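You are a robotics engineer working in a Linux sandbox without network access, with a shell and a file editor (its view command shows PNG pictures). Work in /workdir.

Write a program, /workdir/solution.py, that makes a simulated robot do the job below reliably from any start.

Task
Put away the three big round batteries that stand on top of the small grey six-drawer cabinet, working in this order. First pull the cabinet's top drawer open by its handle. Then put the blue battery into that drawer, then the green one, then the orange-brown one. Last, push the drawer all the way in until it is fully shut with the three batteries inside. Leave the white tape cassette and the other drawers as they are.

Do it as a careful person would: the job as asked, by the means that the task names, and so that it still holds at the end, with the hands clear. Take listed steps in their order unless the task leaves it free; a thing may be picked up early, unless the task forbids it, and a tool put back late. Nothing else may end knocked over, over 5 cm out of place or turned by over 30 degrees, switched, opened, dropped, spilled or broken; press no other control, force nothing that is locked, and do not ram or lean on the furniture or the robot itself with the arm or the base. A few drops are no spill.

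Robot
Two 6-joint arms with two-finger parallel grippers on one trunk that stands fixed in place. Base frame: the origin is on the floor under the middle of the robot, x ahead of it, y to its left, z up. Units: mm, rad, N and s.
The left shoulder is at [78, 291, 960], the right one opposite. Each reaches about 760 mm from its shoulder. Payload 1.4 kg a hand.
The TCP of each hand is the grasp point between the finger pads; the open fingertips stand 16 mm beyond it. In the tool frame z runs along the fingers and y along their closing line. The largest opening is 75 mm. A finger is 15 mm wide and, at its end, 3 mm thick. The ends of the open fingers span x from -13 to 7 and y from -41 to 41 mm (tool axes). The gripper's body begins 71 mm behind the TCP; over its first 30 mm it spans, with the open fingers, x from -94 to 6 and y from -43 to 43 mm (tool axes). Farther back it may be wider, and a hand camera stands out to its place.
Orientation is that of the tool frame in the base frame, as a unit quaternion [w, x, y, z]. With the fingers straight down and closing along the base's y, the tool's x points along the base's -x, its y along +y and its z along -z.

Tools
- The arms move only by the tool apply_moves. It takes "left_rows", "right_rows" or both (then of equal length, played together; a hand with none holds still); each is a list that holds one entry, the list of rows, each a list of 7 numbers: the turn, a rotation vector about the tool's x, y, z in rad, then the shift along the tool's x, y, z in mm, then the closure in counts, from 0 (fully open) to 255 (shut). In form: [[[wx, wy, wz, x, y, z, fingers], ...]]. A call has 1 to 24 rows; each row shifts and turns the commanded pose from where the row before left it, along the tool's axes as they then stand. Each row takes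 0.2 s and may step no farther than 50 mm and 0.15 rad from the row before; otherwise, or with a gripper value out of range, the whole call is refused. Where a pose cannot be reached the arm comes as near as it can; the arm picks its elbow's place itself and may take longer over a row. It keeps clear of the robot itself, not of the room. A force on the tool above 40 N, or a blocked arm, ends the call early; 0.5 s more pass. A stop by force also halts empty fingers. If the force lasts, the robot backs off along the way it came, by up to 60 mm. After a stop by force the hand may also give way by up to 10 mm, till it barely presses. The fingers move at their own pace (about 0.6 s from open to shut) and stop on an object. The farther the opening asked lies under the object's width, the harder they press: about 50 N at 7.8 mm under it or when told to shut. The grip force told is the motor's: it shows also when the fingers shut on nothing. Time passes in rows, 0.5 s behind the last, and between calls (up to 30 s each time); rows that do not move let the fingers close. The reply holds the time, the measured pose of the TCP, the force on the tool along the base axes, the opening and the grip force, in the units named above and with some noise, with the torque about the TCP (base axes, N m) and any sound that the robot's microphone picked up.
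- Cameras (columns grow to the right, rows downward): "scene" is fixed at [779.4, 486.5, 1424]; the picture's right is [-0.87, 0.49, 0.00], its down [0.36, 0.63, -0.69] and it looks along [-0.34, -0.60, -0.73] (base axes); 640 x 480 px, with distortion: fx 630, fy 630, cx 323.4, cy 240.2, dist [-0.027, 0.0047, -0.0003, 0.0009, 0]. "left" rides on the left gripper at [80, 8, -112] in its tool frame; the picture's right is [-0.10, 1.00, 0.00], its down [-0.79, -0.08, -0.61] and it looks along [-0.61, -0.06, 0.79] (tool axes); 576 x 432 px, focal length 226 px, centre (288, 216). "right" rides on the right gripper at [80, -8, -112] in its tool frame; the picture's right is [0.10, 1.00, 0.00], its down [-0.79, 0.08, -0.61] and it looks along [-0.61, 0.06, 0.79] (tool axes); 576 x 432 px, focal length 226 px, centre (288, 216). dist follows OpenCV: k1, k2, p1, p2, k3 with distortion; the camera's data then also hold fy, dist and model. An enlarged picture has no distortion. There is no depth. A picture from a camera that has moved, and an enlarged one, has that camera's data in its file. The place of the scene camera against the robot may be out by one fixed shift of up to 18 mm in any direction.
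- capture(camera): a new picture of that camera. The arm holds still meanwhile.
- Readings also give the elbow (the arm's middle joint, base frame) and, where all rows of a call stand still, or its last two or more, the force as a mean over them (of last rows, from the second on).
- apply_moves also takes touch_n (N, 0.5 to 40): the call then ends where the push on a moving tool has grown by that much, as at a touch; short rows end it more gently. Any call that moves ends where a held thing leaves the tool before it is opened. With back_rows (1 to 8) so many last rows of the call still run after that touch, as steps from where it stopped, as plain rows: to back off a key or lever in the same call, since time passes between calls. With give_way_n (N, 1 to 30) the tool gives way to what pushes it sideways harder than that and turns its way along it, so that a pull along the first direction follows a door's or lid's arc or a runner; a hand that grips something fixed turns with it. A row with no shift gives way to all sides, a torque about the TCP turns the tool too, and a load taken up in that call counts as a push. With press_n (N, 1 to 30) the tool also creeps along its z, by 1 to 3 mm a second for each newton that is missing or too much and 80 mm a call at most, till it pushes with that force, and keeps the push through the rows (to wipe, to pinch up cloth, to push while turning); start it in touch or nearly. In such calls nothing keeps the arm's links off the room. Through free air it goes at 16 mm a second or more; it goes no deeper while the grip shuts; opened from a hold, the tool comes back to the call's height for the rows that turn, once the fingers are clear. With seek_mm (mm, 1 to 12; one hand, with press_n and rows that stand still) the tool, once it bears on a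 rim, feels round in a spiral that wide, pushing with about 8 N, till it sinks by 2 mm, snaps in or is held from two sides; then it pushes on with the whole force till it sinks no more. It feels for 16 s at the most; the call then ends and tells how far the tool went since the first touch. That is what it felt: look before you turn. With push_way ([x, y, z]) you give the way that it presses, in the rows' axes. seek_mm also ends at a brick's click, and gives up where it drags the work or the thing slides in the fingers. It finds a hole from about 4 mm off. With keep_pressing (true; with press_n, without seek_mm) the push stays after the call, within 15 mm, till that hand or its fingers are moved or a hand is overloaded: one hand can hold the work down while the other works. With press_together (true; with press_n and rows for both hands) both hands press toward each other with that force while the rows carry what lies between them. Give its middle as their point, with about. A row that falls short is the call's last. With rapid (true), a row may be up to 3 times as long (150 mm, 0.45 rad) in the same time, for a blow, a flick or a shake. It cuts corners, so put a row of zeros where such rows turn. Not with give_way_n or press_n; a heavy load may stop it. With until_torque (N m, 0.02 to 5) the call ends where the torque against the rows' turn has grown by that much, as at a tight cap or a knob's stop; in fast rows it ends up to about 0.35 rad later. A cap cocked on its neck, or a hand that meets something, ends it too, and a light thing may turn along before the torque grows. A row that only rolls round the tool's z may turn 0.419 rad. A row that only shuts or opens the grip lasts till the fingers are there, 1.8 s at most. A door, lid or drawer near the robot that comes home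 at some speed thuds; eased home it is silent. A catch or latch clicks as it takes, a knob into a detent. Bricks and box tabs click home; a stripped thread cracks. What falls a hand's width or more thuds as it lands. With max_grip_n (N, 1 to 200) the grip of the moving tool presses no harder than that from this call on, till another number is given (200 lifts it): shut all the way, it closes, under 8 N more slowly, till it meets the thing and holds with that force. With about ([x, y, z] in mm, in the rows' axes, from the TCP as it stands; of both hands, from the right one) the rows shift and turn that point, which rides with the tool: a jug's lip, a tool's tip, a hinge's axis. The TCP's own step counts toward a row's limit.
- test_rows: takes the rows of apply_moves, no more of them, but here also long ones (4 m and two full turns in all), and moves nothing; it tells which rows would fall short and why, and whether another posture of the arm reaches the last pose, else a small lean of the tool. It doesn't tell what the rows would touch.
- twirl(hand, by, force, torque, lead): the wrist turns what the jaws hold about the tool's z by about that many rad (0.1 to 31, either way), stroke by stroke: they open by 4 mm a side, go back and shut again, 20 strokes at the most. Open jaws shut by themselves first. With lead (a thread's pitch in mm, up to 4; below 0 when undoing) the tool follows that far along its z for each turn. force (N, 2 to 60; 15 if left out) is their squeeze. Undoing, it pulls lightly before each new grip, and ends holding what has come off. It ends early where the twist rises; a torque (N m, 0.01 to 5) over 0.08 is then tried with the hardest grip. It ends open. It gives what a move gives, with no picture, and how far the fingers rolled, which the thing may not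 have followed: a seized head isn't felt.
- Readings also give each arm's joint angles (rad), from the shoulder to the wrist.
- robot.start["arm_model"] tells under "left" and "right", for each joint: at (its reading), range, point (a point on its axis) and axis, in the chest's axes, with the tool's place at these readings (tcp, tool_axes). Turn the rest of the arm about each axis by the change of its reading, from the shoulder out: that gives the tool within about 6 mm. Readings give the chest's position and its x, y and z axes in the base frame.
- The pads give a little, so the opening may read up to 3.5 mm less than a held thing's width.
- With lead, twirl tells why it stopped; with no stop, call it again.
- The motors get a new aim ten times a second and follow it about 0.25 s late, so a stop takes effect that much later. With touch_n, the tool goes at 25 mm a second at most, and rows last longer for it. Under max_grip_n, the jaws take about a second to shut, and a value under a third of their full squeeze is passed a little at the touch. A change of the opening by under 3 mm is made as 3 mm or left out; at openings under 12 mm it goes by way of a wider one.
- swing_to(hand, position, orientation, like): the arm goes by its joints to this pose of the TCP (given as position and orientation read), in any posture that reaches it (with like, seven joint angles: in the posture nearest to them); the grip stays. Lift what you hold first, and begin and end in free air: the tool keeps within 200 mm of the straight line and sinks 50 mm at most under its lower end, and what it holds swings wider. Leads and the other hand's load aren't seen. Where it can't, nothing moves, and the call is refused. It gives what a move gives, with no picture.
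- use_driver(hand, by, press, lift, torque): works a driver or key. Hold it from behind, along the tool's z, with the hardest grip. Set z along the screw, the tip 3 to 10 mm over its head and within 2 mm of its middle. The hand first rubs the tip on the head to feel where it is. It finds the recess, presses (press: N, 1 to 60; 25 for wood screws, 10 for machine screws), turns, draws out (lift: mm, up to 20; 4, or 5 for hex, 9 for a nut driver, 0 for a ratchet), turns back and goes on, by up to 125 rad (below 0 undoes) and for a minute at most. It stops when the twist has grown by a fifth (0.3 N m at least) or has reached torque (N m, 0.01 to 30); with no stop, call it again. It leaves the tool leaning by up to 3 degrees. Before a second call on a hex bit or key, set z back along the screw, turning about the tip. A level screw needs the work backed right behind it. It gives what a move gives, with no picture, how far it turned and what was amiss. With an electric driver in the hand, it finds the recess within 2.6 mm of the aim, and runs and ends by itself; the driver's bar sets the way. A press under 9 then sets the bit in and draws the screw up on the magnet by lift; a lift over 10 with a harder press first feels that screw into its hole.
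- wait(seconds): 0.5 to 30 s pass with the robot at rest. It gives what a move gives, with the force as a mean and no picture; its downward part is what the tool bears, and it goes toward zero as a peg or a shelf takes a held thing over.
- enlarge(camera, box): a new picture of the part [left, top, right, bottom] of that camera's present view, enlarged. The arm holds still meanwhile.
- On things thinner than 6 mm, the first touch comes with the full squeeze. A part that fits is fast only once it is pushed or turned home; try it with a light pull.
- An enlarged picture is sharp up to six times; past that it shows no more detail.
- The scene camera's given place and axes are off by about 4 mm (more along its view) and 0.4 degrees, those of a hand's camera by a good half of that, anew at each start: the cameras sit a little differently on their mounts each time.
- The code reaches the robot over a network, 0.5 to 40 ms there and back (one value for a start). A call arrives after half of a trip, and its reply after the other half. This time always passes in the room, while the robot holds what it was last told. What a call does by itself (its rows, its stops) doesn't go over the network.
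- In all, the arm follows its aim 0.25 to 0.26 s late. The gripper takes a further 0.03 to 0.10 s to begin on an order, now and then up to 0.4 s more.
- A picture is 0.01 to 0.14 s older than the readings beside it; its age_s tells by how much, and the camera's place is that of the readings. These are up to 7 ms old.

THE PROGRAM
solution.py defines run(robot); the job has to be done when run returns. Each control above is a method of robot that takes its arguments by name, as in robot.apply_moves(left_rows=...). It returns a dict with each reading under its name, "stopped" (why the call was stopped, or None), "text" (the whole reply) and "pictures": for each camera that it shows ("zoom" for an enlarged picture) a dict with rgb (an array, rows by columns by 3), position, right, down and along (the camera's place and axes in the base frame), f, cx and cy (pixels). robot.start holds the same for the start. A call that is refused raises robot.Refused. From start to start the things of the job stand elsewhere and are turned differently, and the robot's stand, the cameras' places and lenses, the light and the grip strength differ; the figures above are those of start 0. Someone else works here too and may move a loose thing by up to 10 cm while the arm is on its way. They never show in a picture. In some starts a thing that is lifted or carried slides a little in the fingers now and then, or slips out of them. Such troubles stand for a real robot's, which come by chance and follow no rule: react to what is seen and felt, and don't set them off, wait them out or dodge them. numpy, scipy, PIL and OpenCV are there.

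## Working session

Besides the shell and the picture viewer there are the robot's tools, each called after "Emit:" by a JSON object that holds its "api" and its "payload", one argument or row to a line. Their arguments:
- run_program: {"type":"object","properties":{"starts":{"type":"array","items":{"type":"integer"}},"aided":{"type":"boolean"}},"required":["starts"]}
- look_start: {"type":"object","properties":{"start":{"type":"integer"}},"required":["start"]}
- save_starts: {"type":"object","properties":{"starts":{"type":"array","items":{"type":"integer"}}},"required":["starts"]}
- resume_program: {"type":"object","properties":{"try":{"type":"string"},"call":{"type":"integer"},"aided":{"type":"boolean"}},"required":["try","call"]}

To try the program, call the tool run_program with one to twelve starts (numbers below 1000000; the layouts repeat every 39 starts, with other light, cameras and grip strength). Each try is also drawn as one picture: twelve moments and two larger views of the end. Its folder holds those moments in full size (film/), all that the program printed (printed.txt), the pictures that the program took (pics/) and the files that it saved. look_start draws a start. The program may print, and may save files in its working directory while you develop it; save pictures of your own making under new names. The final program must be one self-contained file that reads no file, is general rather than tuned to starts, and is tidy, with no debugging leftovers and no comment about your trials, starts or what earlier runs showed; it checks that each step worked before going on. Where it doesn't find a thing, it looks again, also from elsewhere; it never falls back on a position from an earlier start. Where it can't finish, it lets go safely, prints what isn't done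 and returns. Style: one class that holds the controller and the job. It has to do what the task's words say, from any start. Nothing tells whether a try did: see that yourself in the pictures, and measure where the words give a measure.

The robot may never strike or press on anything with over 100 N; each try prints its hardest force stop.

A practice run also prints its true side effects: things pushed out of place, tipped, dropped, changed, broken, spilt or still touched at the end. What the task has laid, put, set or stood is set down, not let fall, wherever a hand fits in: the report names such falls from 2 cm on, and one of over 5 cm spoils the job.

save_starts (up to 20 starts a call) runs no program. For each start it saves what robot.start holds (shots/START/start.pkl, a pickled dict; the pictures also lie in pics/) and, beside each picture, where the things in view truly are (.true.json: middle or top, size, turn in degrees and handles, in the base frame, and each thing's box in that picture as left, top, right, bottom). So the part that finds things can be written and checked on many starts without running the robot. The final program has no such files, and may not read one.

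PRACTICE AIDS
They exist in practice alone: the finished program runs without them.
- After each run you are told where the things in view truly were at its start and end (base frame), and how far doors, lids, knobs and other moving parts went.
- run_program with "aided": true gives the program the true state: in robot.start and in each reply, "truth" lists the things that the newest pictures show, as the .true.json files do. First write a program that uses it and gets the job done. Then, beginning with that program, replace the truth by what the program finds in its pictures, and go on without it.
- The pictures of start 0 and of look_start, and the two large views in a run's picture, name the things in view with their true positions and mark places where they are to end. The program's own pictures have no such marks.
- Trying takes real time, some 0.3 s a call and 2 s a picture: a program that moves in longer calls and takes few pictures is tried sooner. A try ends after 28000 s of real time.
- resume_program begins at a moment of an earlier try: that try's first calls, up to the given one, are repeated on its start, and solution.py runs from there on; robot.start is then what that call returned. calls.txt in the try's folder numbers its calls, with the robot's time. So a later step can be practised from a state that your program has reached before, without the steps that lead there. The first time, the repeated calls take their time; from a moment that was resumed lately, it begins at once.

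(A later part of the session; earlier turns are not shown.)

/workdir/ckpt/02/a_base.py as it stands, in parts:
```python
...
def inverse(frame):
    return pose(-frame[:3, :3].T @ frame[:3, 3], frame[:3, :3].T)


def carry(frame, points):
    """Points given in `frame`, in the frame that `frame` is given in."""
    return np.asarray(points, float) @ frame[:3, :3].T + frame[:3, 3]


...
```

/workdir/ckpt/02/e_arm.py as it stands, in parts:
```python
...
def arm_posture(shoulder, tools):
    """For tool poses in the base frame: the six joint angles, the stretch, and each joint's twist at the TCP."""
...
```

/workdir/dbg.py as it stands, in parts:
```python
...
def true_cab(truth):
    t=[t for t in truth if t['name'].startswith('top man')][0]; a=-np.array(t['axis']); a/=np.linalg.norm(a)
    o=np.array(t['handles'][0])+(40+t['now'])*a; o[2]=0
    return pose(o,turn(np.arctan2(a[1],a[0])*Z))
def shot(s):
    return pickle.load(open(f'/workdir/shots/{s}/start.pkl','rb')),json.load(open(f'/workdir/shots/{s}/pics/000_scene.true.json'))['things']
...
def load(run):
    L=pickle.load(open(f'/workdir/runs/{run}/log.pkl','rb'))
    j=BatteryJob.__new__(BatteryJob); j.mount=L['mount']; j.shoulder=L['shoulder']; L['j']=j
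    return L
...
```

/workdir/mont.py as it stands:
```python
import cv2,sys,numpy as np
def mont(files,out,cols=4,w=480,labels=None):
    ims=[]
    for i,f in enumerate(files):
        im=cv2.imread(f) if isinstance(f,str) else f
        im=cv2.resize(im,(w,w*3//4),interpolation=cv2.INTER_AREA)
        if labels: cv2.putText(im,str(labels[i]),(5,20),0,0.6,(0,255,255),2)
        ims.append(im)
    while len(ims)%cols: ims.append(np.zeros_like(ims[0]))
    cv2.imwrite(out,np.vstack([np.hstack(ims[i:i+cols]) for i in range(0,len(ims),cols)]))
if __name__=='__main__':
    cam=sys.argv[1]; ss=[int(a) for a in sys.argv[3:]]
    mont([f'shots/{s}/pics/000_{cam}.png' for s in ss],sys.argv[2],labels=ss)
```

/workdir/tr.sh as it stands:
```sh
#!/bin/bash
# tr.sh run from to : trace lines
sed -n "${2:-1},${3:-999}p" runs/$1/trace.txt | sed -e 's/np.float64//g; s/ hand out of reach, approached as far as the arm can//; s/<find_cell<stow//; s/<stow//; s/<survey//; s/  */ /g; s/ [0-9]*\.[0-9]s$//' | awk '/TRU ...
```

```bash
cd /workdir; python3 - <<'E'
exec(open('dbg.py').read())
o=[]
for s in range(39):
    d,t=shot(s); C=true_cab(t)
    for k,x in enumerate([x for x in t if x['name']=='d cell']):
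        r=min(np.hypot(x['centre'][0]-60,x['centre'][1]-y) for y in (300,-300))
        if r>695: o.append((round(r),s,'bgo'[k],*carry(inverse(C),x['centre'])[:2].round().astype(int).tolist()))
print(sorted(o)[::-1])
def show(run,a,b):
    L=load(run)
    for m in L['moves']:
        if a<=m['n']<=b:
            sh=L['shoulder'][m['h']]; qc,sc,_=arm_posture(sh,m['cmds'][-1]); qr,sr,_=arm_posture(sh,m['read']); q=np.delete(m['q'],2); q[4]-=np.pi/2
            print(m['n'],m['st'][:8],'cmd',m['cmds'][-1][:3,3],'read',m['read'][:3,3],'qc',(qc*1000).astype(int),'lag',((qc-q)*1000).astype(int),round(float(sc),1),round(float(sr),1))
show('012_start10',18,24); show('010_start1',35,46)
E
./tr.sh 012_start10 | grep -v "calibrate\|park\|travel\|note_th" | awk '/plan_pick/{n++} n>=3' | sed "s/'slide.*'cells'://" | head -64 | cut -c1-110
```

```text
[(738, 16, 'o', 240, 73), (736, 10, 'g', 178, -97), (736, 1, 'b', 209, -127), (735, 16, 'g', 253, 4), (732, 19, 'b', 177, -55), (731, 6, 'g', 97, -31), (728, 36, 'g', 149, 34), (727, 11, 'o', 221, -5), (721, 38, 'g', 165, -105), (712, 35, 'b', 129, -22), (712, 30, 'o', 139, 50), (712, 27, 'g', 216, -40), (712, 18, 'g', 227, 122), (709, 29, 'g', 257, 30), (709, 20, 'g', 191, 26), (709, 10, 'b', 125, -24), (707, 8, 'o', 144, 28), (701, 17, 'g', 152, -80), (699, 23, 'o', 191, 93), (697, 21, 'o', 147, 116), (695, 30, 'g', 143, 110)]
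18 move<tak cmd [516.5  22.9 590.3] read [516.1  22.6 596.1] qc [-715 1456 1257  -96 -342  962] lag [-1431    20   -16    -2  -686  1927] 450.9 448.7
20 shift<ta cmd [538.4  23.3 549.3] read [541.5  21.4 556.8] qc [-685 1662  971  -26 -327  990] lag [-1371    18   -12     6  -660  1980] 482.1 481.1
21 settle<t cmd [535.   25.1 547.9] read [538.2  23.8 552.9] qc [-686 1654  997  -39 -325  991] lag [-1372     6     2     2  -658  1981] 479.7 479.7
22 settle<t cmd [534.9  24.5 550.5] read [536.7  24.3 552.3] qc [-686 1644 1005  -35 -323  992] lag [-1374    -3    10    -4  -654  1983] 478.9 479.8
23 settle<t cmd [536.2  23.4 553.6] read [532.5  26.2 548.4] qc [-686 1636 1008  -34 -321  992] lag [-1374    -9    -5     5  -645  1985] 478.6 478.0
24 leave_ha cmd [533.6  25.4 550. ] read [531.4  27.7 547.4] qc [-687 1642 1013  -39 -323  992] lag [-1373    -3     0    -4  -647  1985] 478.1 477.8
35 move<pic cmd [ 749.5 -199.9  747.2] read [ 748.1 -201.9  750.1] qc [ 135 1363 1031 -452  -55  -70] lag [  4  16 -12 -14   5   2] 476.3 475.1
39 move<pic cmd [ 769.2 -195.1  683.1] read [ 772.  -195.2  689.7] qc [ 157 1750  444 -217   34  -38] lag [ 2  3 13 -6  3  3] 513.6 513.8
41 settle<p cmd [ 768.6 -194.6  675.4] read [ 772.3 -195.2  683.3] qc [ 158 1800  372 -196   37  -35] lag [ 3  6 12 -6  8  6] 515.1 515.5
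42 settle<p cmd [ 767.6 -194.   674.2] read [ 767.  -195.3  672.4] qc [ 159 1793  392 -208   38  -33] lag [ 2 -2  3 -4  7  8] 514.7 514.7
43 settle<p cmd [ 772.  -193.3  683.9] read [ 774.6 -194.1  690.6] qc [ 159 1806  329 -166   39  -31] lag [  2   0  20 -18   6   5] 515.7 516.0
44 settle<p cmd [ 768.8 -193.8  675.3] read [ 773.3 -193.9  686.6] qc [ 159 1801  377 -208   39  -32] lag [  2  -6  58 -44   4   4] 515.0 515.7
45 grip<pic cmd [ 768.8 -193.8  675.3] read [ 768.3 -195.3  674.1] qc [ 159 1801  377 -208   39  -32] lag [ 2 -3  3 -6  1 -1] 515.0 514.9
46 grip<pic cmd [ 768.8 -193.8  675.3] read [ 769.1 -195.   676.2] qc [ 159 1801  377 -208   39  -32] lag [  0  -6  23 -23   1   0] 515.0 515.3
 > plan_pick right [ 164.6 -102.5 677.1] az 23 tilt 68 ((2.0), 75.0)
101 98.3 r 1 move<pick [ 141. -112.9 744. ] F [-9 -3 4] w 75.0
 > close_look True [168.3 -99.7 650.1]
 > plan_pick right [ 162.4 -102.2 673.7] az 23 tilt 66 ((9.0), 75.0)
105 101.3 r 6 move<pick [ 166.9 -103.3 689.6] F [-12 -4 6] w 75.0
 > close_look True [183.2 -93.3 650.1]
107 102.1 r 1 settle<pick [ 163.8 -101.5 663.6] F [-7 -3 3] w 75.0
108 103.1 r 1 settle<pick [ 157.6 -101.3 654.8] F [ 0 -1 -1] w 75.0
109 103.8 r 1 settle<pick [170.2 -97.4 688.3] F [-2 -2 -2] w 75.0
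110 104.5 r 1 settle<pick [175.9 -95.3 690.7] F [0 0 0] w 75.0
111 106.2 r 4 grip<pick [171.2 -96.7 681.9] F [ 0 -1 0] w 0.0
112 108.1 r 4 grip<pick [172.3 -96.2 685.2] F [-2 -1 1] w 74.8
 > plan_pick right [ 165.8 -102. 675.8] az 19 tilt 66 ((4.0), 75.0)
121 117.8 r 2 move<pick [ 143.3 -110.3 740.9] F [-9 -2 4] w 74.8
 > close_look True [ 146.5 -106.5 650. ]
 > plan_pick right [ 146.5 -106.5 664.8] az 15 tilt 59 ((16.0), 75.0)
127 121.0 r 1 move<pick [ 127.6 -112.5 726.8] F [-10 -4 4] w 74.8
 > close_look True [168.7 -97.9 650.1]
 > plan_pick right [ 158.4 -101.5 675.7] az 19 tilt 66 ((4.0), 75.0)
131 124.0 r 7 move<pick [158.3 -99.3 683.9] F [-13 -6 6] w 74.8
 > close_look True [176.9 -99. 650.1]
133 124.8 r 1 settle<pick [ 167.9 -101.1 681.3] F [-7 -1 5] w 74.8
134 125.5 r 1 settle<pick [ 155.2 -105.7 650.7] F [ 0 0 -1] w 74.8
135 126.2 r 1 settle<pick [ 171.3 -101.7 693.1] F [ 1 1 -1] w 74.8
136 127.0 r 1 settle<pick [ 168.8 -102.2 681.9] F [ 3 2 -2] w 74.8
137 128.7 r 4 grip<pick [ 165.8 -103.7 675.2] F [-2 0 2] w 0.0
138 130.4 r 4 grip<pick [ 165.8 -103.8 675.3] F [-2 -1 2] w 75.0
 > plan_pick right [ 166. -101.9 675.8] az 19 tilt 66 ((4.0), 75.0)
147 140.1 r 2 move<pick [ 143.4 -109.9 742.2] F [-12 -4 5] w 75.0
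 > close_look True [174.6 -96.2 647.5]
 > plan_pick right [ 164.6 -100.5 673.1] az 23 tilt 66 ((4.0), 75.0)
151 142.9 r 6 move<pick [167.6 -98.7 685. ] F [-11 -2 6] w 75.0
 > close_look True [187.1 -96.9 647.5]
153 143.7 r 1 settle<pick [ 168.9 -102.4 665.9] F [-8 -2 4] w 75.0
154 144.4 r 1 settle<pick [ 164.7 -105.4 659. ] F [ 1 1 -2] w 75.0
155 145.1 r 1 settle<pick [ 152.9 -108.3 639.4] F [-3 0 -2] w 75.0
156 146.9 r 4 grip<pick [181.5 -99.6 701.5] F [-3 0 2] w 0.0
157 148.6 r 4 grip<pick [ 177.9 -101.2 692.5] F [0 0 0] w 75.0
 > plan_pick right [ 170.4 -100.9 673.8] az 23 tilt 66 ((9.0), 75.0)
166 157.9 r 2 move<pick [ 149.5 -110.9 743. ] F [1 0 2] w 75.0
 > close_look True [ 160.7 -103.9 650.1]
 > plan_pick right [ 154.6 -106. 673.7] az 19 tilt 66 ((9.0), 75.0)
170 161.1 r 7 move<pick [ 155.5 -106.7 683.3] F [-15 -5 8] w 75.0
 > close_look True [171.4 -98.5 650.1]
172 161.9 r 1 settle<pick [ 166.5 -101.3 674.7] F [-4 -2 4] w 75.0
173 162.6 r 1 settle<pick [ 163.8 -101.9 671.4] F [-6 -3 4] w 75.0
174 163.3 r 1 settle<pick [ 166.1 -100.7 676.2] F [1 0 0] w 75.0
175 164.0 r 1 settle<pick [ 157.1 -102.1 656.4] F [0 0 0] w 75.0
176 165.8 r 4 grip<pick [174.2 -96.3 694.4] F [-5 -2 5] w 29.8
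 TRUTH 176 { [(-61, -7, 545, 0), (178, -96, 650, 1), (53, 35, 650, 0)]}
177 166.9 r 3 move<put [166.1 -99.4 693.3] F [ 8 2 -5] w 29.8
 TRUTH 177 { [(-61, -7, 545, 0), (181, -95, 664, 1), (53, 35, 650, 0)]}
 > still_held True [16.3 0.4 19.4] tilt -64.0
 TRUTH 179 { [(-61, -7, 545, 0), (179, -95, 660, 1), (53, 35, 650, 0)]}
 > plan_carry [-125.9 -38.4 575.8] az 88 tilt 64 via [ 20.1 -68.9 700. ] cell [-126. -28. 546.2]
180 170.9 r 17 move<put [-131.5 -42.3 690.2] F [ 5 2 -8] w 29.8
 TRUTH 180 { [(-61, -7, 545, 0), (-122, -26, 656, 4), (53, 35, 650, 0)]}
 > still_held True [16.1 0.5 19.5] tilt -64.1
183 173.2 r 7 move<set_down<put [-130. -42.8 579. ] F [-4 -2 3] w 29.8
 TRUTH 183 { [(-61, -7, 545, 0), (-118, -23, 549, 3), (53, 35, 650, 0)]}
184 173.9 r 1 settle<set_down<put [-125.4 -38.2 584.2] F [-1 0 0] w 29.8
 TRUTH 184 { [(-61, -7, 545, 0), (-113, -19, 554, 2), (53, 35, 650, 0)]}
185 174.9 r 2 shift<set_down<put [-124.3 -37.9 578.7] F [-4 -1 3] w 29.8
 TRUTH 185 { [(-61, -7, 545, 0), (-112, -18, 549, 2), (53, 35, 650, 0)]}
```

```bash
cd /workdir; ls; wc -l src/*
```

```text
__pycache__
build.sh
chk.py
ckpt
dbg.py
devwrap.py
e1.py
e2.py
ed.py
g1.py
g2.py
kin.py
lib0.py
lib1.py
mont.py
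pics
runs
shots
solution.py
src
start0
summ.py
t1.py
t2.py
t3.py
t4.py
t5.py
t6.py
tr.sh
v
  102 src/a_base.py
   50 src/b_view.py
  198 src/c_cab.py
  147 src/d_cells.py
   91 src/e_arm.py
  246 src/f_ctl.py
  185 src/g_plan.py
  311 src/h_job.py
 1330 total
```

```bash
cd /workdir; cat src/a_base.py src/e_arm.py src/f_ctl.py
```

```text
"""Put three batteries away in the top drawer of the small grey cabinet."""
import itertools
import re

import cv2
import numpy as np
from scipy.ndimage import gaussian_filter1d
from scipy.optimize import least_squares
from scipy.spatial.transform import Rotation

X, Y, Z = np.eye(3)
HANDS = ("left", "right")

# The cabinet's frame (mm): origin on the floor under the middle of its front, x into it, z up.
HALF_WIDTH, DEPTH, TOP = 140.0, 400.0, 620.0
SEAM_Y = 118.0
DRAWER_TOP, DRAWER_PITCH = 600.0, 96.0
PANEL = 15.0
INNER_Y, WALL_TOP, FLOOR = 100.0, 574.0, 516.0
HANDLE_OUT, HANDLE_Z, BAR = 40.0, 552.0, 13.0

# The batteries, in the order of the task, with the shares of red, green and blue in their bands.
COLOURS = {"blue": (0.19, 0.29, 0.52), "green": (0.25, 0.48, 0.27), "orange-brown": (0.55, 0.28, 0.17)}
CELL_RADIUS, CELL_LENGTH = 16.5, 60.0
BAND_HALF, BAND_MIDDLE = 19.0, 36.7
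CASSETTE_LABEL, CASSETTE_RADIUS, CASSETTE_HEIGHT = (0.46, 0.43, 0.11), 52.0, 20.0

# The arms (mm): links, the TCP from the wrist's centre, the hand camera's housing.
SHOULDER_OUT, UPPER_ARM, FOREARM, WRIST_LINK, FOREARM_BEND = 20.0, 264.0, 252.24, 74.0, 0.2402
FULL_STRETCH = UPPER_ARM + FOREARM
TCP_FROM_WRIST = np.array([44.0, 0.0, 166.4])
CAMERA_HOUSING = np.array([87.0, 0.0, -121.0])
FULL_OPENING = 75.0
FRICTION_LAG = np.array([0.003, 0.011, 0.006, 0.006, 0.007, 0.006])


# ------------------------------------------------------------------ poses

def turn(rotvec):
    rotvec = np.asarray(rotvec, float)
    return Rotation.from_rotvec(rotvec.reshape(-1, 3)).as_matrix().reshape(rotvec.shape + (3,))


def turn_about(axis, angle):
    return turn(np.asarray(angle, float)[..., None] * axis)


def rotvec_of(matrix):
    return Rotation.from_matrix(matrix).as_rotvec()


def unit(v):
    return v / np.maximum(np.linalg.norm(v, axis=-1, keepdims=True), 1e-9)


def grid(*values):
    """All combinations of the values, one to a row."""
    return np.array(list(itertools.product(*values)), float)


def pose(position, axes):
    position, axes = np.asarray(position, float), np.asarray(axes, float)
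    out = np.zeros(np.broadcast_shapes(position.shape[:-1], axes.shape[:-2]) + (4, 4))
    out[..., :3, :3], out[..., :3, 3], out[..., 3, 3] = axes, position, 1
    return out


def inverse(frame):
    return pose(-frame[:3, :3].T @ frame[:3, 3], frame[:3, :3].T)


def carry(frame, points):
    """Points given in `frame`, in the frame that `frame` is given in."""
    return np.asarray(points, float) @ frame[:3, :3].T + frame[:3, 3]


def nudged(frame, shift, rotvec=(0, 0, 0)):
    """`frame` shifted, and turned about its own origin, along the outer axes."""
    return pose(frame[..., :3, 3] + shift, turn(rotvec) @ frame[..., :3, :3])


def difference(frame, other):
    """The shift and the turn that take `other` to `frame`."""
    return np.r_[frame[:3, 3] - other[:3, 3], rotvec_of(frame[:3, :3] @ other[:3, :3].T)]


def aim(heading, tilt):
    """Tool axes with the fingers raised from straight down toward a heading, closing level."""
    return turn_about(Z, heading) @ turn_about(Y, np.pi - np.asarray(tilt))


def along_path(corners, step, angle=0.12):
    """Poses at even steps along straight legs, without the first corner."""
    poses = []
    for a, b in zip(corners, corners[1:]):
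        change = difference(b, a)
        count = int(np.ceil(max(np.linalg.norm(change[:3]) / step, np.linalg.norm(change[3:]) / angle, 1)))
        part = np.arange(1, count + 1)[:, None] / count
        poses.append(nudged(a, part * change[:3], part * change[3:]))
    return np.concatenate(poses)


# ------------------------------------------------------------------ the arm and the gripper

def arm_posture(shoulder, tools):
    """For tool poses in the base frame: the six joint angles, the stretch, and each joint's twist at the TCP."""
    position, axes = tools[..., :3, 3], tools[..., :3, :3]
    wrist = position - axes @ TCP_FROM_WRIST
    out = wrist - shoulder
    heading = np.arctan2(out[..., 1], out[..., 0])
    plane = turn_about(Z, heading)
    local = np.swapaxes(plane, -1, -2) @ axes
    pitch = np.arctan2(local[..., 0, 2], local[..., 2, 2]) % (2 * np.pi)
    ahead = np.hypot(out[..., 0], out[..., 1]) - SHOULDER_OUT - WRIST_LINK * np.sin(pitch)
    up = out[..., 2] - WRIST_LINK * np.cos(pitch)
    stretch = np.hypot(ahead, up)
    bend = np.arccos(np.clip((stretch ** 2 - UPPER_ARM ** 2 - FOREARM ** 2) / (2 * UPPER_ARM * FOREARM), -1, 1))
    lift = np.arctan2(ahead, up) - np.arctan2(FOREARM * np.sin(bend), UPPER_ARM + FOREARM * np.cos(bend))
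    elbow = bend + FOREARM_BEND
    angles = np.stack([heading, lift, elbow, pitch - lift - elbow, np.arcsin(np.clip(-local[..., 1, 2], -1, 1)),
                       np.arctan2(local[..., 1, 0], local[..., 1, 1])], -1)

    def in_plane(angle):
        return np.sin(angle)[..., None] * plane[..., 0] + np.cos(angle)[..., None] * Z

    upper = shoulder + SHOULDER_OUT * plane[..., 0]
    joints = [(shoulder, plane[..., 2]), (upper, plane[..., 1]), (upper + UPPER_ARM * in_plane(lift), plane[..., 1]),
              (wrist - WRIST_LINK * in_plane(pitch), plane[..., 1]), (wrist, in_plane(pitch + np.pi / 2)),
              (wrist, axes[..., 2])]
    twists = [np.concatenate([np.cross(axis, position - point), axis], -1) for point, axis in joints]
    return angles, stretch, np.stack(twists, -1)


def finger_points(opening):
    """Points on the two fingers, in the tool's frame."""
    points = []
    for z, back, thickness in ((16, -11, 3.5), (5, -18, 6.5), (-6, -27, 10), (-17, -36, 14), (-28, -45, 20),
                               (-40, -64, 28.5), (-58, -94, 28.5)):
        for x in np.linspace(7, back, 2 + (-back) // 24):
            points += [(x, opening / 2, z), (x, opening / 2 + thickness, z)]
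    return np.array(points), np.array(points) * [1, -1, 1]


def gripper_balls(hand, opening):
    """Balls (x, y, z, radius) that make up the gripper with its camera, in the tool's frame."""
    housing = CAMERA_HOUSING + (8 if hand == "left" else -8) * Y
    corners = housing + grid((-12, 12), (-12, 12), (-12, 12)) @ turn_about(Y, -0.66).T
    points = np.concatenate([*finger_points(opening), corners])
    balls = [np.c_[points, np.zeros(len(points))], [[*housing, 13]],
             grid((-2, -44, -86), np.arange(-50, 51, 20), [-68], [9]),
             grid(np.arange(0, 71, 17), [housing[1]], [-118], [8]),
             grid([-44], [0], (-100, -130, -166, -200), [33]), [[-112, 0, -166, 44]]]
    return np.concatenate(balls)


def cell_balls(cell):
    """Balls that outline a battery: along its middle, and points round both rims."""
    ring = CELL_RADIUS * np.c_[DIRECTIONS[::4], np.zeros(8)]
    low, high = -BAND_MIDDLE, CELL_LENGTH - BAND_MIDDLE
    points = np.concatenate([ring + low * Z, ring + high * Z, [(low + CELL_RADIUS) * Z, (high - CELL_RADIUS) * Z]])
    return np.c_[carry(cell, points), np.r_[np.zeros(16), CELL_RADIUS, CELL_RADIUS]]


def clearance(tools, balls, boxes, cylinders):
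    """For each tool pose, the least gap between the balls and the boxes and cylinders (pose, radius, low, high)."""
    tools = tools.astype(np.float32)
    points = balls[:, :3].astype(np.float32) @ np.swapaxes(tools[..., :3, :3], -1, -2) + tools[..., None, :3, 3]

    def gap(outside):
        return np.sqrt(sum(np.maximum(d, 0) ** 2 for d in outside)) + np.minimum(np.maximum.reduce(outside), 0)

    least = np.full(points.shape[:-1], 1e3, np.float32)
    for low, high in np.asarray(boxes, np.float32):
        outside = [np.maximum(low[i] - points[..., i], points[..., i] - high[i]) for i in range(3)]
        least = np.minimum(least, gap(outside))
    for frame, radius, low, high in cylinders:
        x, y, z = np.moveaxis((points - frame[:3, 3].astype(np.float32)) @ frame[:3, :3].astype(np.float32), -1, 0)
        least = np.minimum(least, gap([np.hypot(x, y) - radius, np.maximum(low - z, z - high)]))
    return (least - balls[:, 3]).min(-1)


def hide_gripper(view, mount, opening, border=4.0):
    """Take the gripper out of the free part of a hand camera's picture; `mount` is the camera in the tool's frame."""
    covered = np.zeros(view["free"].shape, np.uint8)
    for finger in finger_points(opening):
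        for z0, z1 in itertools.pairwise(np.unique(finger[:, 2])):
            part = finger[(finger[:, 2] == z0) | (finger[:, 2] == z1)]
            cv2.fillConvexPoly(covered, cv2.convexHull(project(view, mount, part).astype(np.int32)), 1)
    body = grid((-94, 8), (-60, 60), (-57, -125))
    cv2.fillConvexPoly(covered, cv2.convexHull(project(view, mount, body).astype(np.int32)), 1)
    view["free"] &= cv2.distanceTransform(1 - covered, cv2.DIST_L2, 3) > border * view["f"] / 140


class BatteryJob:
    """The robot's controller and the job. Poses are true ones in the cabinet's frame unless said otherwise."""

    # Where the parts of the calibration lie in the state: the cabinet (x, y, heading), the scene
    # camera (shift, turn), and for each arm its joints' offsets and the tool's own shift and turn.
    PARTS = {"cabinet": slice(0, 3), "scene": slice(3, 9), "left": slice(9, 21), "right": slice(21, 33)}
    SIGMAS = np.r_[60, 60, 0.12, [11] * 3, [0.006] * 3, ([0.008] * 6 + [3.5] * 3 + [0.045] * 3) * 2]
    DRIFT = {"scene": np.repeat([0.7, 0.0005], 3), "hand": np.repeat([0, 1.2, 0.006], [6, 3, 3])}

    WIDE_OPEN = 260.0
    LOOKOUT_REACH = 350.0
    FIRM_BITE = 8.0
    WRIST_NEAREST = 250.0

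    def __init__(self, robot):
        self.robot, self.reading = robot, robot.start
        self.command, self.opening, self.shoulder, self.limits, self.mount = {}, {}, {}, {}, {}
        chest = np.array(robot.start["chest position"])
        for hand in HANDS:
            model = robot.start["arm_model"][hand]
            self.command[hand] = self.read_pose(hand)
            self.opening[hand] = robot.start[hand + "_width"]
            self.shoulder[hand] = chest + [*model["point"][0][:2], model["point"][1][2]]
            ranges = np.delete(model["range"], 2, axis=0)
            ranges[0], ranges[2, 0], ranges[4] = (-2.0, 2.0), -np.inf, ranges[4] - np.pi / 2
            self.limits[hand] = ranges.T
            self.mount[hand] = inverse(self.command[hand]) @ make_view(robot.start["pictures"][hand])["camera"]
        self.scene = make_view(robot.start["pictures"]["scene"])
        self.lens = {"scene": self.scene, **{hand: make_view(robot.start["pictures"][hand]) for hand in HANDS}}
        self.state, self.covariance = np.zeros(len(self.SIGMAS)), np.diag(self.SIGMAS ** 2)
        self.slide, self.cells, self.cassette = 0.0, {}, None
        self.holding, self.grey = None, {}
        self.steps = ["open the top drawer", *(f"put the {name} battery in" for name in COLOURS), "shut the drawer"]

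    # -------------------------------------------------------------- readings and their correction

    def read_pose(self, hand):
        """The tool's pose as the motors tell it, in the base frame."""
        w, x, y, z = self.reading[hand + "_orientation"]
        return pose(self.reading[hand + "_position"], Rotation.from_quat([x, y, z, w]).as_matrix())

    def width(self, hand):
        return self.reading[hand + "_width"]

    def cabinet(self, state=None):
        x, y, heading = (self.state if state is None else state)[self.PARTS["cabinet"]]
        return pose([x, y, 0], turn_about(Z, heading))

    def reading_error(self, hand, read, state):
        """The shift and the turn from tool poses as read to the true ones."""
        offsets = state[self.PARTS[hand]]
        twist = arm_posture(self.shoulder[hand], read)[2] @ offsets[:6]
        return twist[..., :3] + read[..., :3, :3] @ offsets[6:9], twist[..., 3:] + read[..., :3, :3] @ offsets[9:]

    def true_pose(self, hand, read=None, state=None):
        read = self.read_pose(hand) if read is None else read
        state = self.state if state is None else state
        return inverse(self.cabinet(state)) @ nudged(read, *self.reading_error(hand, read, state))

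    def as_read(self, hand, tools):
        """What the motors would tell with the tool at these poses."""
        read = true = self.cabinet() @ tools
        for _ in range(2):
            shift, rotvec = self.reading_error(hand, read, self.state)
            read = nudged(true, -shift, -rotvec)
        return read

    def room(self, hand, tools):
        """How far these poses leave the joints from their ends (rad) and the arm from its full stretch (mm)."""
        angles, stretch, _ = arm_posture(self.shoulder[hand], self.as_read(hand, tools))
        low, high = self.limits[hand]
        return np.minimum(angles - low, high - angles).min(-1), FULL_STRETCH - stretch

    def shoulder_at(self, hand):
        return carry(inverse(self.cabinet()), self.shoulder[hand])

    def heading_to(self, hand, points):
        out = points - self.shoulder_at(hand)
        return np.arctan2(out[..., 1], out[..., 0])

    # -------------------------------------------------------------- moving

    def rows_for(self, hand, path):
        """The rows that take the command through poses as read."""
        closure = round(255 * (1 - self.opening[hand] / FULL_OPENING))
        steps = [inverse(a) @ b for a, b in zip([self.command[hand], *path], path)]
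        return [[*rotvec_of(step[:3, :3]).tolist(), *step[:3, 3].tolist(), closure] for step in steps]

    def within_reach(self, hand, read):
        for _ in range(3):
            excess = np.maximum(arm_posture(self.shoulder[hand], read)[1] - FULL_STRETCH + 0.2, 0)
            read = nudged(read, -excess[..., None] * unit(read[..., :3, 3] - self.shoulder[hand]))
        return read

    def leading(self, hand, corners, step):
        """Commands that run ahead of a path by as much as the joints' friction will hold the tool back."""
        path = np.array([self.read_pose(hand), *along_path([self.read_pose(hand), *corners], step)])
        angles, _, twists = arm_posture(self.shoulder[hand], path)
        lead = (twists[1:] @ (FRICTION_LAG * np.tanh(np.diff(angles, axis=0) / 0.004))[..., None])[..., 0]
        return nudged(path[1:], lead[:, :3], lead[:, 3:])

    def play(self, hand, corners, step=48.0):
        """Take the command through poses as read. Returns why it ended early, if it did."""
        path = along_path([self.command[hand], *self.within_reach(hand, np.array(corners))], step, 0.145)
        for first in range(0, len(path), 24):
            part = path[first:first + 24]
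            self.reading = self.robot.apply_moves(**{hand + "_rows": [self.rows_for(hand, part)]})
            short = [text for key, text in self.reading.items() if "out of reach" in key]
            if self.reading["stopped"] or short:
                self.command[hand] = self.read_pose(hand)
                return self.reading["stopped"] or short[0]
            self.command[hand] = part[-1]
        return None

    def move(self, hand, corners, step=38.0):
        trouble = self.play(hand, self.leading(hand, self.as_read(hand, np.array(corners)), step))
        if trouble:
            raise RuntimeError(f"the {hand} arm was stopped: {trouble}")

    def shift(self, hand, by, step=20.0):
        """Shift the command, so that what it already makes up for stays made up for."""
        return self.play(hand, [nudged(self.command[hand], self.cabinet()[:3, :3] @ by)], step)

    def settle(self, hand, target, tolerance=1.5, tries=4):
        """Make up for the joints' friction until the tool is at the target."""
        goal = self.within_reach(hand, self.as_read(hand, target))
        for _ in range(tries):
            miss = difference(goal, self.read_pose(hand))
            command = nudged(self.command[hand], miss[:3], 0.5 * miss[3:])
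            if np.linalg.norm(miss[:3]) < tolerance or np.linalg.norm(command[:3, 3] - goal[:3, 3]) > 22:
                break
            self.play(hand, [command])
        return np.linalg.norm(difference(goal, self.read_pose(hand))[:3])

    def grip(self, hand, opening):
        """Open or shut the fingers and wait for them."""
        self.opening[hand] = opening
        self.play(hand, [self.command[hand]] * 4)
        return self.width(hand)

    def first_short_row(self, hand, corners):
        """The index of the first of these poses that the robot says it cannot get to, else their number."""
        reply = self.robot.test_rows(**{hand + "_rows": [self.rows_for(hand, self.as_read(hand, np.array(corners)))]})
        short = [text for key, text in reply.items() if "fall short" in key and "row" in str(text)]
        return int(re.search(r"\d+", short[0]).group()) - 1 if short else len(corners)

    # -------------------------------------------------------------- seeing

    def camera_of(self, view, state=None):
        state = self.state if state is None else state
        if view["name"] == "scene":
            offsets = state[self.PARTS["scene"]]
            return inverse(self.cabinet(state)) @ nudged(view["camera"], offsets[:3], offsets[3:])
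        mount = self.mount[view["name"]]
        return self.true_pose(view["name"], view["camera"] @ inverse(mount), state) @ mount

    def picture(self, name, around=None, size=None):
        """A new picture, enlarged to about `size` mm around a point of the cabinet's frame if one is given."""
        box = None
        if around is not None:
            lens = self.lens[name]
            camera = self.camera_of(lens) if name == "scene" else self.true_pose(name) @ self.mount[name]
            frame = np.array(lens["free"].shape[::-1])
            part = size * lens["f"] / np.linalg.norm(around - camera[:3, 3]) / frame[0]
            half = np.clip(part, 0.2, 1) * frame / 2
            middle = np.clip(project(lens, camera, around), half, frame - half)
            if part < 0.9 and np.isfinite(middle).all():
                box = [int(v) for v in (*(middle - half), *(middle + half))]
        reply = self.robot.enlarge(camera=name, box=box) if box else self.robot.capture(camera=name)
        view = make_view(reply["pictures"]["zoom" if box else name], name)
        if name != "scene":
            hide_gripper(view, self.mount[name], self.width(name))
        return view

    def calibrate(self, view, start=None):
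        """Correct the state by where the cabinet's edges lie in a picture. Returns their support, 0 if too weak."""
        name, part = view["name"], self.PARTS[view["name"]]
        covariance = self.covariance.copy()
        covariance[part, part] += np.diag(self.DRIFT["scene" if name == "scene" else "hand"] ** 2)
        expected = self.camera_of(view)
        slopes = np.zeros((6, len(self.state)))
        for i in np.r_[self.PARTS["cabinet"], part]:
            probe = 0.01 * self.SIGMAS[i]
            slopes[:, i] = difference(self.camera_of(view, self.state + probe * np.eye(len(self.state))[i]),
                                      expected) / probe
        spread = slopes @ covariance @ slopes.T
        if start is None:
            camera, support, share, information = track_camera(view, expected, self.slide, spread)
        else:
            pieces = edge_pieces(start[:3, 3], self.slide)
            camera, support, share, information = refine_camera(view, start, pieces, expected, np.linalg.inv(spread))
        if support < 15 or share < 0.5:
            return 0.0
        gain = covariance @ slopes.T @ np.linalg.inv(spread)
        for _ in range(2):
            self.state = self.state + gain @ difference(camera, self.camera_of(view))
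        self.covariance = covariance + gain @ (np.linalg.inv(information) - spread) @ gain.T
        return support

    def look(self, name, around=None, size=None):
        view = self.picture(name, around, size)
        view["support"] = self.calibrate(view)
        return view

    def look_round(self):
        """Pictures of the cabinet's top and the drawer by all cameras."""
        middle = np.array([(DEPTH - self.slide) / 2, 0, TOP])
        return [self.look(name, middle, 650 + self.slide) for name in ("scene", *HANDS)]

    def best_cell(self, name, views):
        """The battery at rest that best explains all the pictures, or None."""
        seen = []
        for view in views:
            camera = self.camera_of(view)
            seen.append((view, camera, colour_blobs(view, COLOURS[name], grey_of(view, camera))))
        best, most = None, 0.6
        for view, camera, blobs in seen:
            for cell, _ in cell_guesses(view, camera, blobs, self.slide):
                score = sum(max((overlap(v, c, blob, cell, self.slide) for blob in b), default=0) for v, c, b in seen)
                score *= 1.0 if is_standing(cell) else 0.93
                if score > most:
                    best, most = cell, score
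        return best

    def note_things(self, views):
        """Note where the batteries and the cassette are. Returns the names of the batteries seen."""
        found = {name: cell for name in COLOURS if (cell := self.best_cell(name, views)) is not None}
        self.cells.update(found)
        labels = []
        for view in views:
            camera = self.camera_of(view)
            for blob in colour_blobs(view, CASSETTE_LABEL, grey_of(view, camera)):
                spot, area = blob_spot(view, camera, blob, TOP + CASSETTE_HEIGHT)
                if 500 < area < 5000 and over(TOP, spot, 0, 0):
                    labels.append((cv2.contourArea(blob.astype(np.float32)), spot))
        if labels:
            self.cassette = max(labels, key=lambda label: label[0])[1]
        return set(found)

    def measure_slide(self, views):
        """How far the pictures show the drawer drawn out, by the dark gap behind its front; None if there is none."""
        cameras = [self.camera_of(view) for view in views]
        slides = np.arange(PANEL + 8, 330)
        steps = [np.mean([step_across(v, c, PANEL - slide) for v, c in zip(views, cameras)]) for slide in slides]
        return float(slides[np.argmax(steps)]) if max(steps) > 0.4 else None
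```

```bash
cd /workdir; cat src/g_plan.py
```

```text
    # -------------------------------------------------------------- planning

    def cylinders(self, without=None, margin=0.0):
        """The loose things, as `clearance` takes them."""
        things = [(cell, CELL_RADIUS + margin, -BAND_MIDDLE - (0 if is_standing(cell) else 1),
                   CELL_LENGTH - BAND_MIDDLE + (1 if is_standing(cell) else 14))
                  for name, cell in self.cells.items() if name != without]
        if self.cassette is not None:
            things.append((pose(self.cassette, np.eye(3)), CASSETTE_RADIUS + margin, -CASSETTE_HEIGHT, 0))
        return things

    def boxes(self):
        """The cabinet, the drawer and its handle."""
        handle = [(-self.slide - HANDLE_OUT - BAR / 2, -62, HANDLE_Z - 9), (-self.slide, 62, HANDLE_Z + 9)]
        return np.concatenate([cabinet_boxes(self.slide), [handle]])

    def route(self, hand, goal, balls, rises, gap, without=None, start=None):
        """Corners of a way up, across and down to the goal: the lowest one that is clear and within reach."""
        start = self.true_pose(hand) if start is None else start
        level = max(start[2, 3], goal[2, 3])
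        across = unit(np.cross(Z, goal[:3, 3] - start[:3, 3]))
        for rise, aside in itertools.product(rises, (0, 50, -50, 100, -100)):
            a, b = (nudged(end, (level + rise - end[2, 3]) * Z) for end in (start, goal))
            change = difference(b, a) / 2
            corners = [a, nudged(a, change[:3] + aside * across, change[3:]), b]
            path = along_path([a, *corners], 12)
            joints, stretch = self.room(hand, path)
            if aside and without and abs(corners[1][1, 3]) > INNER_Y:
                continue
            if (joints.min() > 0.03 and stretch.min() > -4
                    and clearance(path, balls, self.boxes(), self.cylinders(without)).min() > gap):
                return [*corners, goal]
        return None

    def grasp_choices(self, hand, cell):
        """Tool poses that would take a battery, with their tilts, how far the fingers' ends
        pass its widest part, and the width between them."""
        out = self.heading_to(hand, cell[:3, 3])
        if is_standing(cell):
            headings = out + np.radians([0, -4, 4, *np.arange(-70, 71, 10)])
            kinds = [(tilt, 16, 15) for tilt in (10, 18, 25, 32, 38, 44, 49, 54, 59)]
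            kinds += [(tilt, 9, 12) for tilt in (54, 59, 63)] + [(66, bite, 9) for bite in (9, 4)]
            kinds += [(68, bite, 8) for bite in (2, 0, -2, -4, -6, -8)]
            rows = np.array([(heading, *kind, 2 * CELL_RADIUS) for heading in headings for kind in kinds])
            spots = cell[:3, 3] + (CELL_LENGTH - BAND_MIDDLE - rows[:, 3:4]) * Z
        else:
            along = np.arctan2(cell[1, 2], cell[0, 2])
            rows = np.array([(along + k * np.pi / 2, tilt, bite, 0, CELL_LENGTH if k % 2 else 2 * CELL_RADIUS)
                             for k in range(4) for tilt in range(-30, 51, 10) for bite in (9, 6)])
            spots = cell[:3, 3]
        axes = aim(rows[:, 0], np.radians(rows[:, 1]))
        return pose(spots - (16 - rows[:, 2:3]) * axes[..., 2], axes), rows[:, 1], rows[:, 2], rows[:, 4]

    def hover_over(self, hand, grasps):
        """Poses behind and above grasps, with all of the gripper higher than the batteries."""
        balls = gripper_balls(hand, FULL_OPENING)
        lowest = (grasps[..., 2:3, :3] @ balls[:, :3].T - balls[:, 3]).min(-1) + grasps[..., 2:3, 3]
        rise = np.maximum(TOP + CELL_LENGTH + 18 - lowest, 50)
        return nudged(grasps, rise * Z - 25 * grasps[..., :3, 2] * [1, 1, 0])

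    def grasp_plans(self, hand, name):
        """The feasible ways for a hand to take a battery, as (merit, tool pose, tilt, bite, opening)."""
        tools, tilts, bites, widths = self.grasp_choices(hand, self.cells[name])
        joints, stretch = self.room(hand, tools)
        hovers = self.hover_over(hand, tools)
        joints = np.minimum(joints, self.room(hand, hovers)[0])
        plans = []
        for opening in (FULL_OPENING, 58.0):
            keep = np.flatnonzero((joints > 0.06) & (stretch > 0) & (opening > widths + 12))
            if not len(keep):
                continue
            way = tools[keep] + np.array([0, 0.25, 0.5, 0.75])[:, None, None, None] * (hovers - tools)[keep]
            balls = gripper_balls(hand, opening)
            gaps = np.minimum(clearance(way, balls, [], self.cylinders(name)).min(0),
                              clearance(tools[keep], balls, self.boxes(), []) + 3)
            merits = (1.5 * np.minimum(gaps, 16) + 0.4 * np.minimum(stretch[keep], 20)
                      + 25 * np.minimum(joints[keep], 0.25) + 2 * bites[keep] - 0.12 * np.abs(tilts[keep] - 20)
                      + 0.15 * opening - 0.3 * widths[keep])
            plans += [(merit, tools[i], tilts[i], bites[i], opening)
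                      for merit, i, gap in zip(merits, keep, gaps) if gap > 4]
        return sorted(plans, key=lambda plan: -plan[0])

    def resting(self, cell):
        """The battery's axes, turned the least that lets it stand or lie flat."""
        axis = cell[:3, 2]
        wanted = np.sign(axis[2]) * Z if is_standing(cell) else unit(axis * [1, 1, 0])
        return turn(unit(np.cross(axis, wanted)) * np.arccos(np.clip(axis @ wanted, -1, 1))) @ cell[:3, :3]

    def place_plans(self, hand, name, tool, cell, opening, level):
        """Where a battery, held as `cell` in `tool`, can be set down on the drawer's floor or
        the cabinet's top, as (merit, tool pose, battery pose), best first."""
        standing = is_standing(cell)
        height = level + rest_height(standing)
        if level == FLOOR:
            spots = grid(np.arange(-28, PANEL - self.slide + 25, -14), np.arange(-70, 71, 14), [height])
        else:
            spots = grid(np.arange(40, 260, 20), np.arange(-100, 101, 20), [height])
        if not len(spots):
            return []
        held = inverse(tool) @ cell
        axes = self.resting(cell)
        closing = (axes @ held[:3, :3].T)[:, 1]
        turns = (self.heading_to(hand, spots)[:, None] + np.radians(np.arange(-50, 51, 10))
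                 - np.arctan2(-closing[0], closing[1]))
        cells = pose(spots[:, None], turn_about(Z, turns) @ axes).reshape(-1, 4, 4)
        tools = cells @ inverse(held)
        joints, stretch = self.room(hand, tools)
        wrists = carry(self.cabinet(), tools[:, :3, 3] - tools[:, :3, :3] @ TCP_FROM_WRIST)
        keep = (joints > 0.1) & (stretch > 6) & (wrists[:, 0] > self.WRIST_NEAREST)
        if not keep.any():
            return []
        cells, tools, joints, stretch = cells[keep], tools[keep], joints[keep], stretch[keep]
        things, balls = self.cylinders(name), gripper_balls(hand, opening)
        gaps = clearance(tools, balls, [], things)
        for rise in (0, 25, 50) if level == FLOOR else (0,):
            gaps = np.minimum(gaps, clearance(nudged(tools, rise * Z), balls, self.boxes(), []) + 3 * (level == TOP))
        outline = cell_balls(np.eye(4))
        beside = clearance(cells, outline, [], things)
        gaps = np.minimum(gaps, beside)
        merits = 1.5 * np.minimum(gaps, 18) + 0.2 * np.minimum(stretch, 25) + 25 * np.minimum(joints, 0.3)
        spots = cells[:, :3, 3]
        if level == FLOOR:
            walls = clearance(nudged(cells, 40 * Z), outline, self.boxes(), [])
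            gaps = np.minimum(gaps, walls)
            merits += 0.5 * np.minimum(walls, 24) + 0.03 * np.abs(spots[:, 1]) + 0.015 * spots[:, 0]
        else:
            nearest = np.min([np.linalg.norm((spots - self.shoulder_at(h))[:, :2], axis=1) for h in HANDS], axis=0)
            merits += 0.3 * np.minimum(beside, 70) - 0.15 * nearest
        return [(merits[i], tools[i], cells[i]) for i in np.argsort(-merits)[:40] if gaps[i] > 7]

    def plan_pick(self, name, hands=HANDS):
        """The best way to take a battery, as (hand, tool pose, bite, opening), or None."""
        cell, ranked = self.cells[name], []
        for hand in hands:
            tried = set()
            for merit, tool, tilt, bite, opening in self.grasp_plans(hand, name):
                kind = tilt, round(abs(tool[:3, 1] @ cell[:3, 2]))
                if kind in tried or len(tried) == 5:
                    continue
                tried.add(kind)
                places = bite >= self.FIRM_BITE and self.place_plans(
                    hand, name, tool, cell, self.release_opening(tool, cell), FLOOR)
                ranked.append((merit + (places[0][0] if places else 20), (hand, tool, bite, opening)))
        return max(ranked, key=lambda plan: plan[0])[1] if ranked else None

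    def release_opening(self, tool, cell):
        by_the_ends = abs(tool[:3, 1] @ cell[:3, 2]) > 0.7
        return FULL_OPENING if by_the_ends else 2 * CELL_RADIUS + 21

    def handle_pose(self, slide, roll, lean):
        """The grip on the handle: one finger behind the bar, leaning away from the cabinet while that is near."""
        tilt = np.radians(np.interp(slide, [0, 20, 130], [35, 35, 10]))
        axes = aim(0, tilt) @ turn_about(Z, roll) @ turn_about(Y, lean)
        return pose([-slide - HANDLE_OUT, 0, HANDLE_Z] - 2 * axes[:, 2], axes)

    def handle_approach(self, grip):
        """From well above the handle to just before the fingers are round it."""
        if grip[0, 3] > -100:
            before = nudged(grip, -45 * unit(grip[:3, 2] - 0.3 * Z))
            return [nudged(before, [-10, 0, TOP + 130 - before[2, 3]]), before]
        before = nudged(grip, -50 * unit(grip[:3, 2] * [0.4, 1, 1]))
        return [nudged(before, [20, 0, TOP + 130 - before[2, 3]]), before]

    def plan_handle(self, slides):
        """The hand and the grip that can take the drawer farthest through these slides and get away from it,
        as (hand, roll, lean, how many of the slides), or None."""
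        ranked = []
        for hand, roll, lean in itertools.product(HANDS, np.radians([-90, 90]), np.radians([0, -12, 12, -24, 24])):
            grips = np.array([self.handle_pose(slide, roll, lean) for slide in slides])
            approaches = np.array([self.handle_approach(grip) for grip in grips])
            joints, stretch = (np.minimum(a, b.min(1)) for a, b in zip(self.room(hand, grips), self.room(hand, approaches)))
            fine = np.cumprod((joints > 0.12) & (stretch > 8)).sum()
            if fine > 1:
                merit = min(joints[:fine].min(), 0.3) + min(stretch[:fine].min(), 30) / 100 - 0.3 * abs(lean)
                ranked.append((merit, hand, roll, lean, grips[:fine], approaches[:fine]))
        best, most = None, 1
        for _, hand, roll, lean, grips, approaches in sorted(ranked, key=lambda plan: -plan[0]):
            count = len(grips)
            if count > most:
                count = self.first_short_row(hand, [*approaches[0], *grips]) - 2
            if count > most:
                count = self.first_short_row(hand, approaches[:count, 0])
            if count > most:
                best, most = (hand, roll, lean, count), count
        return best
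```

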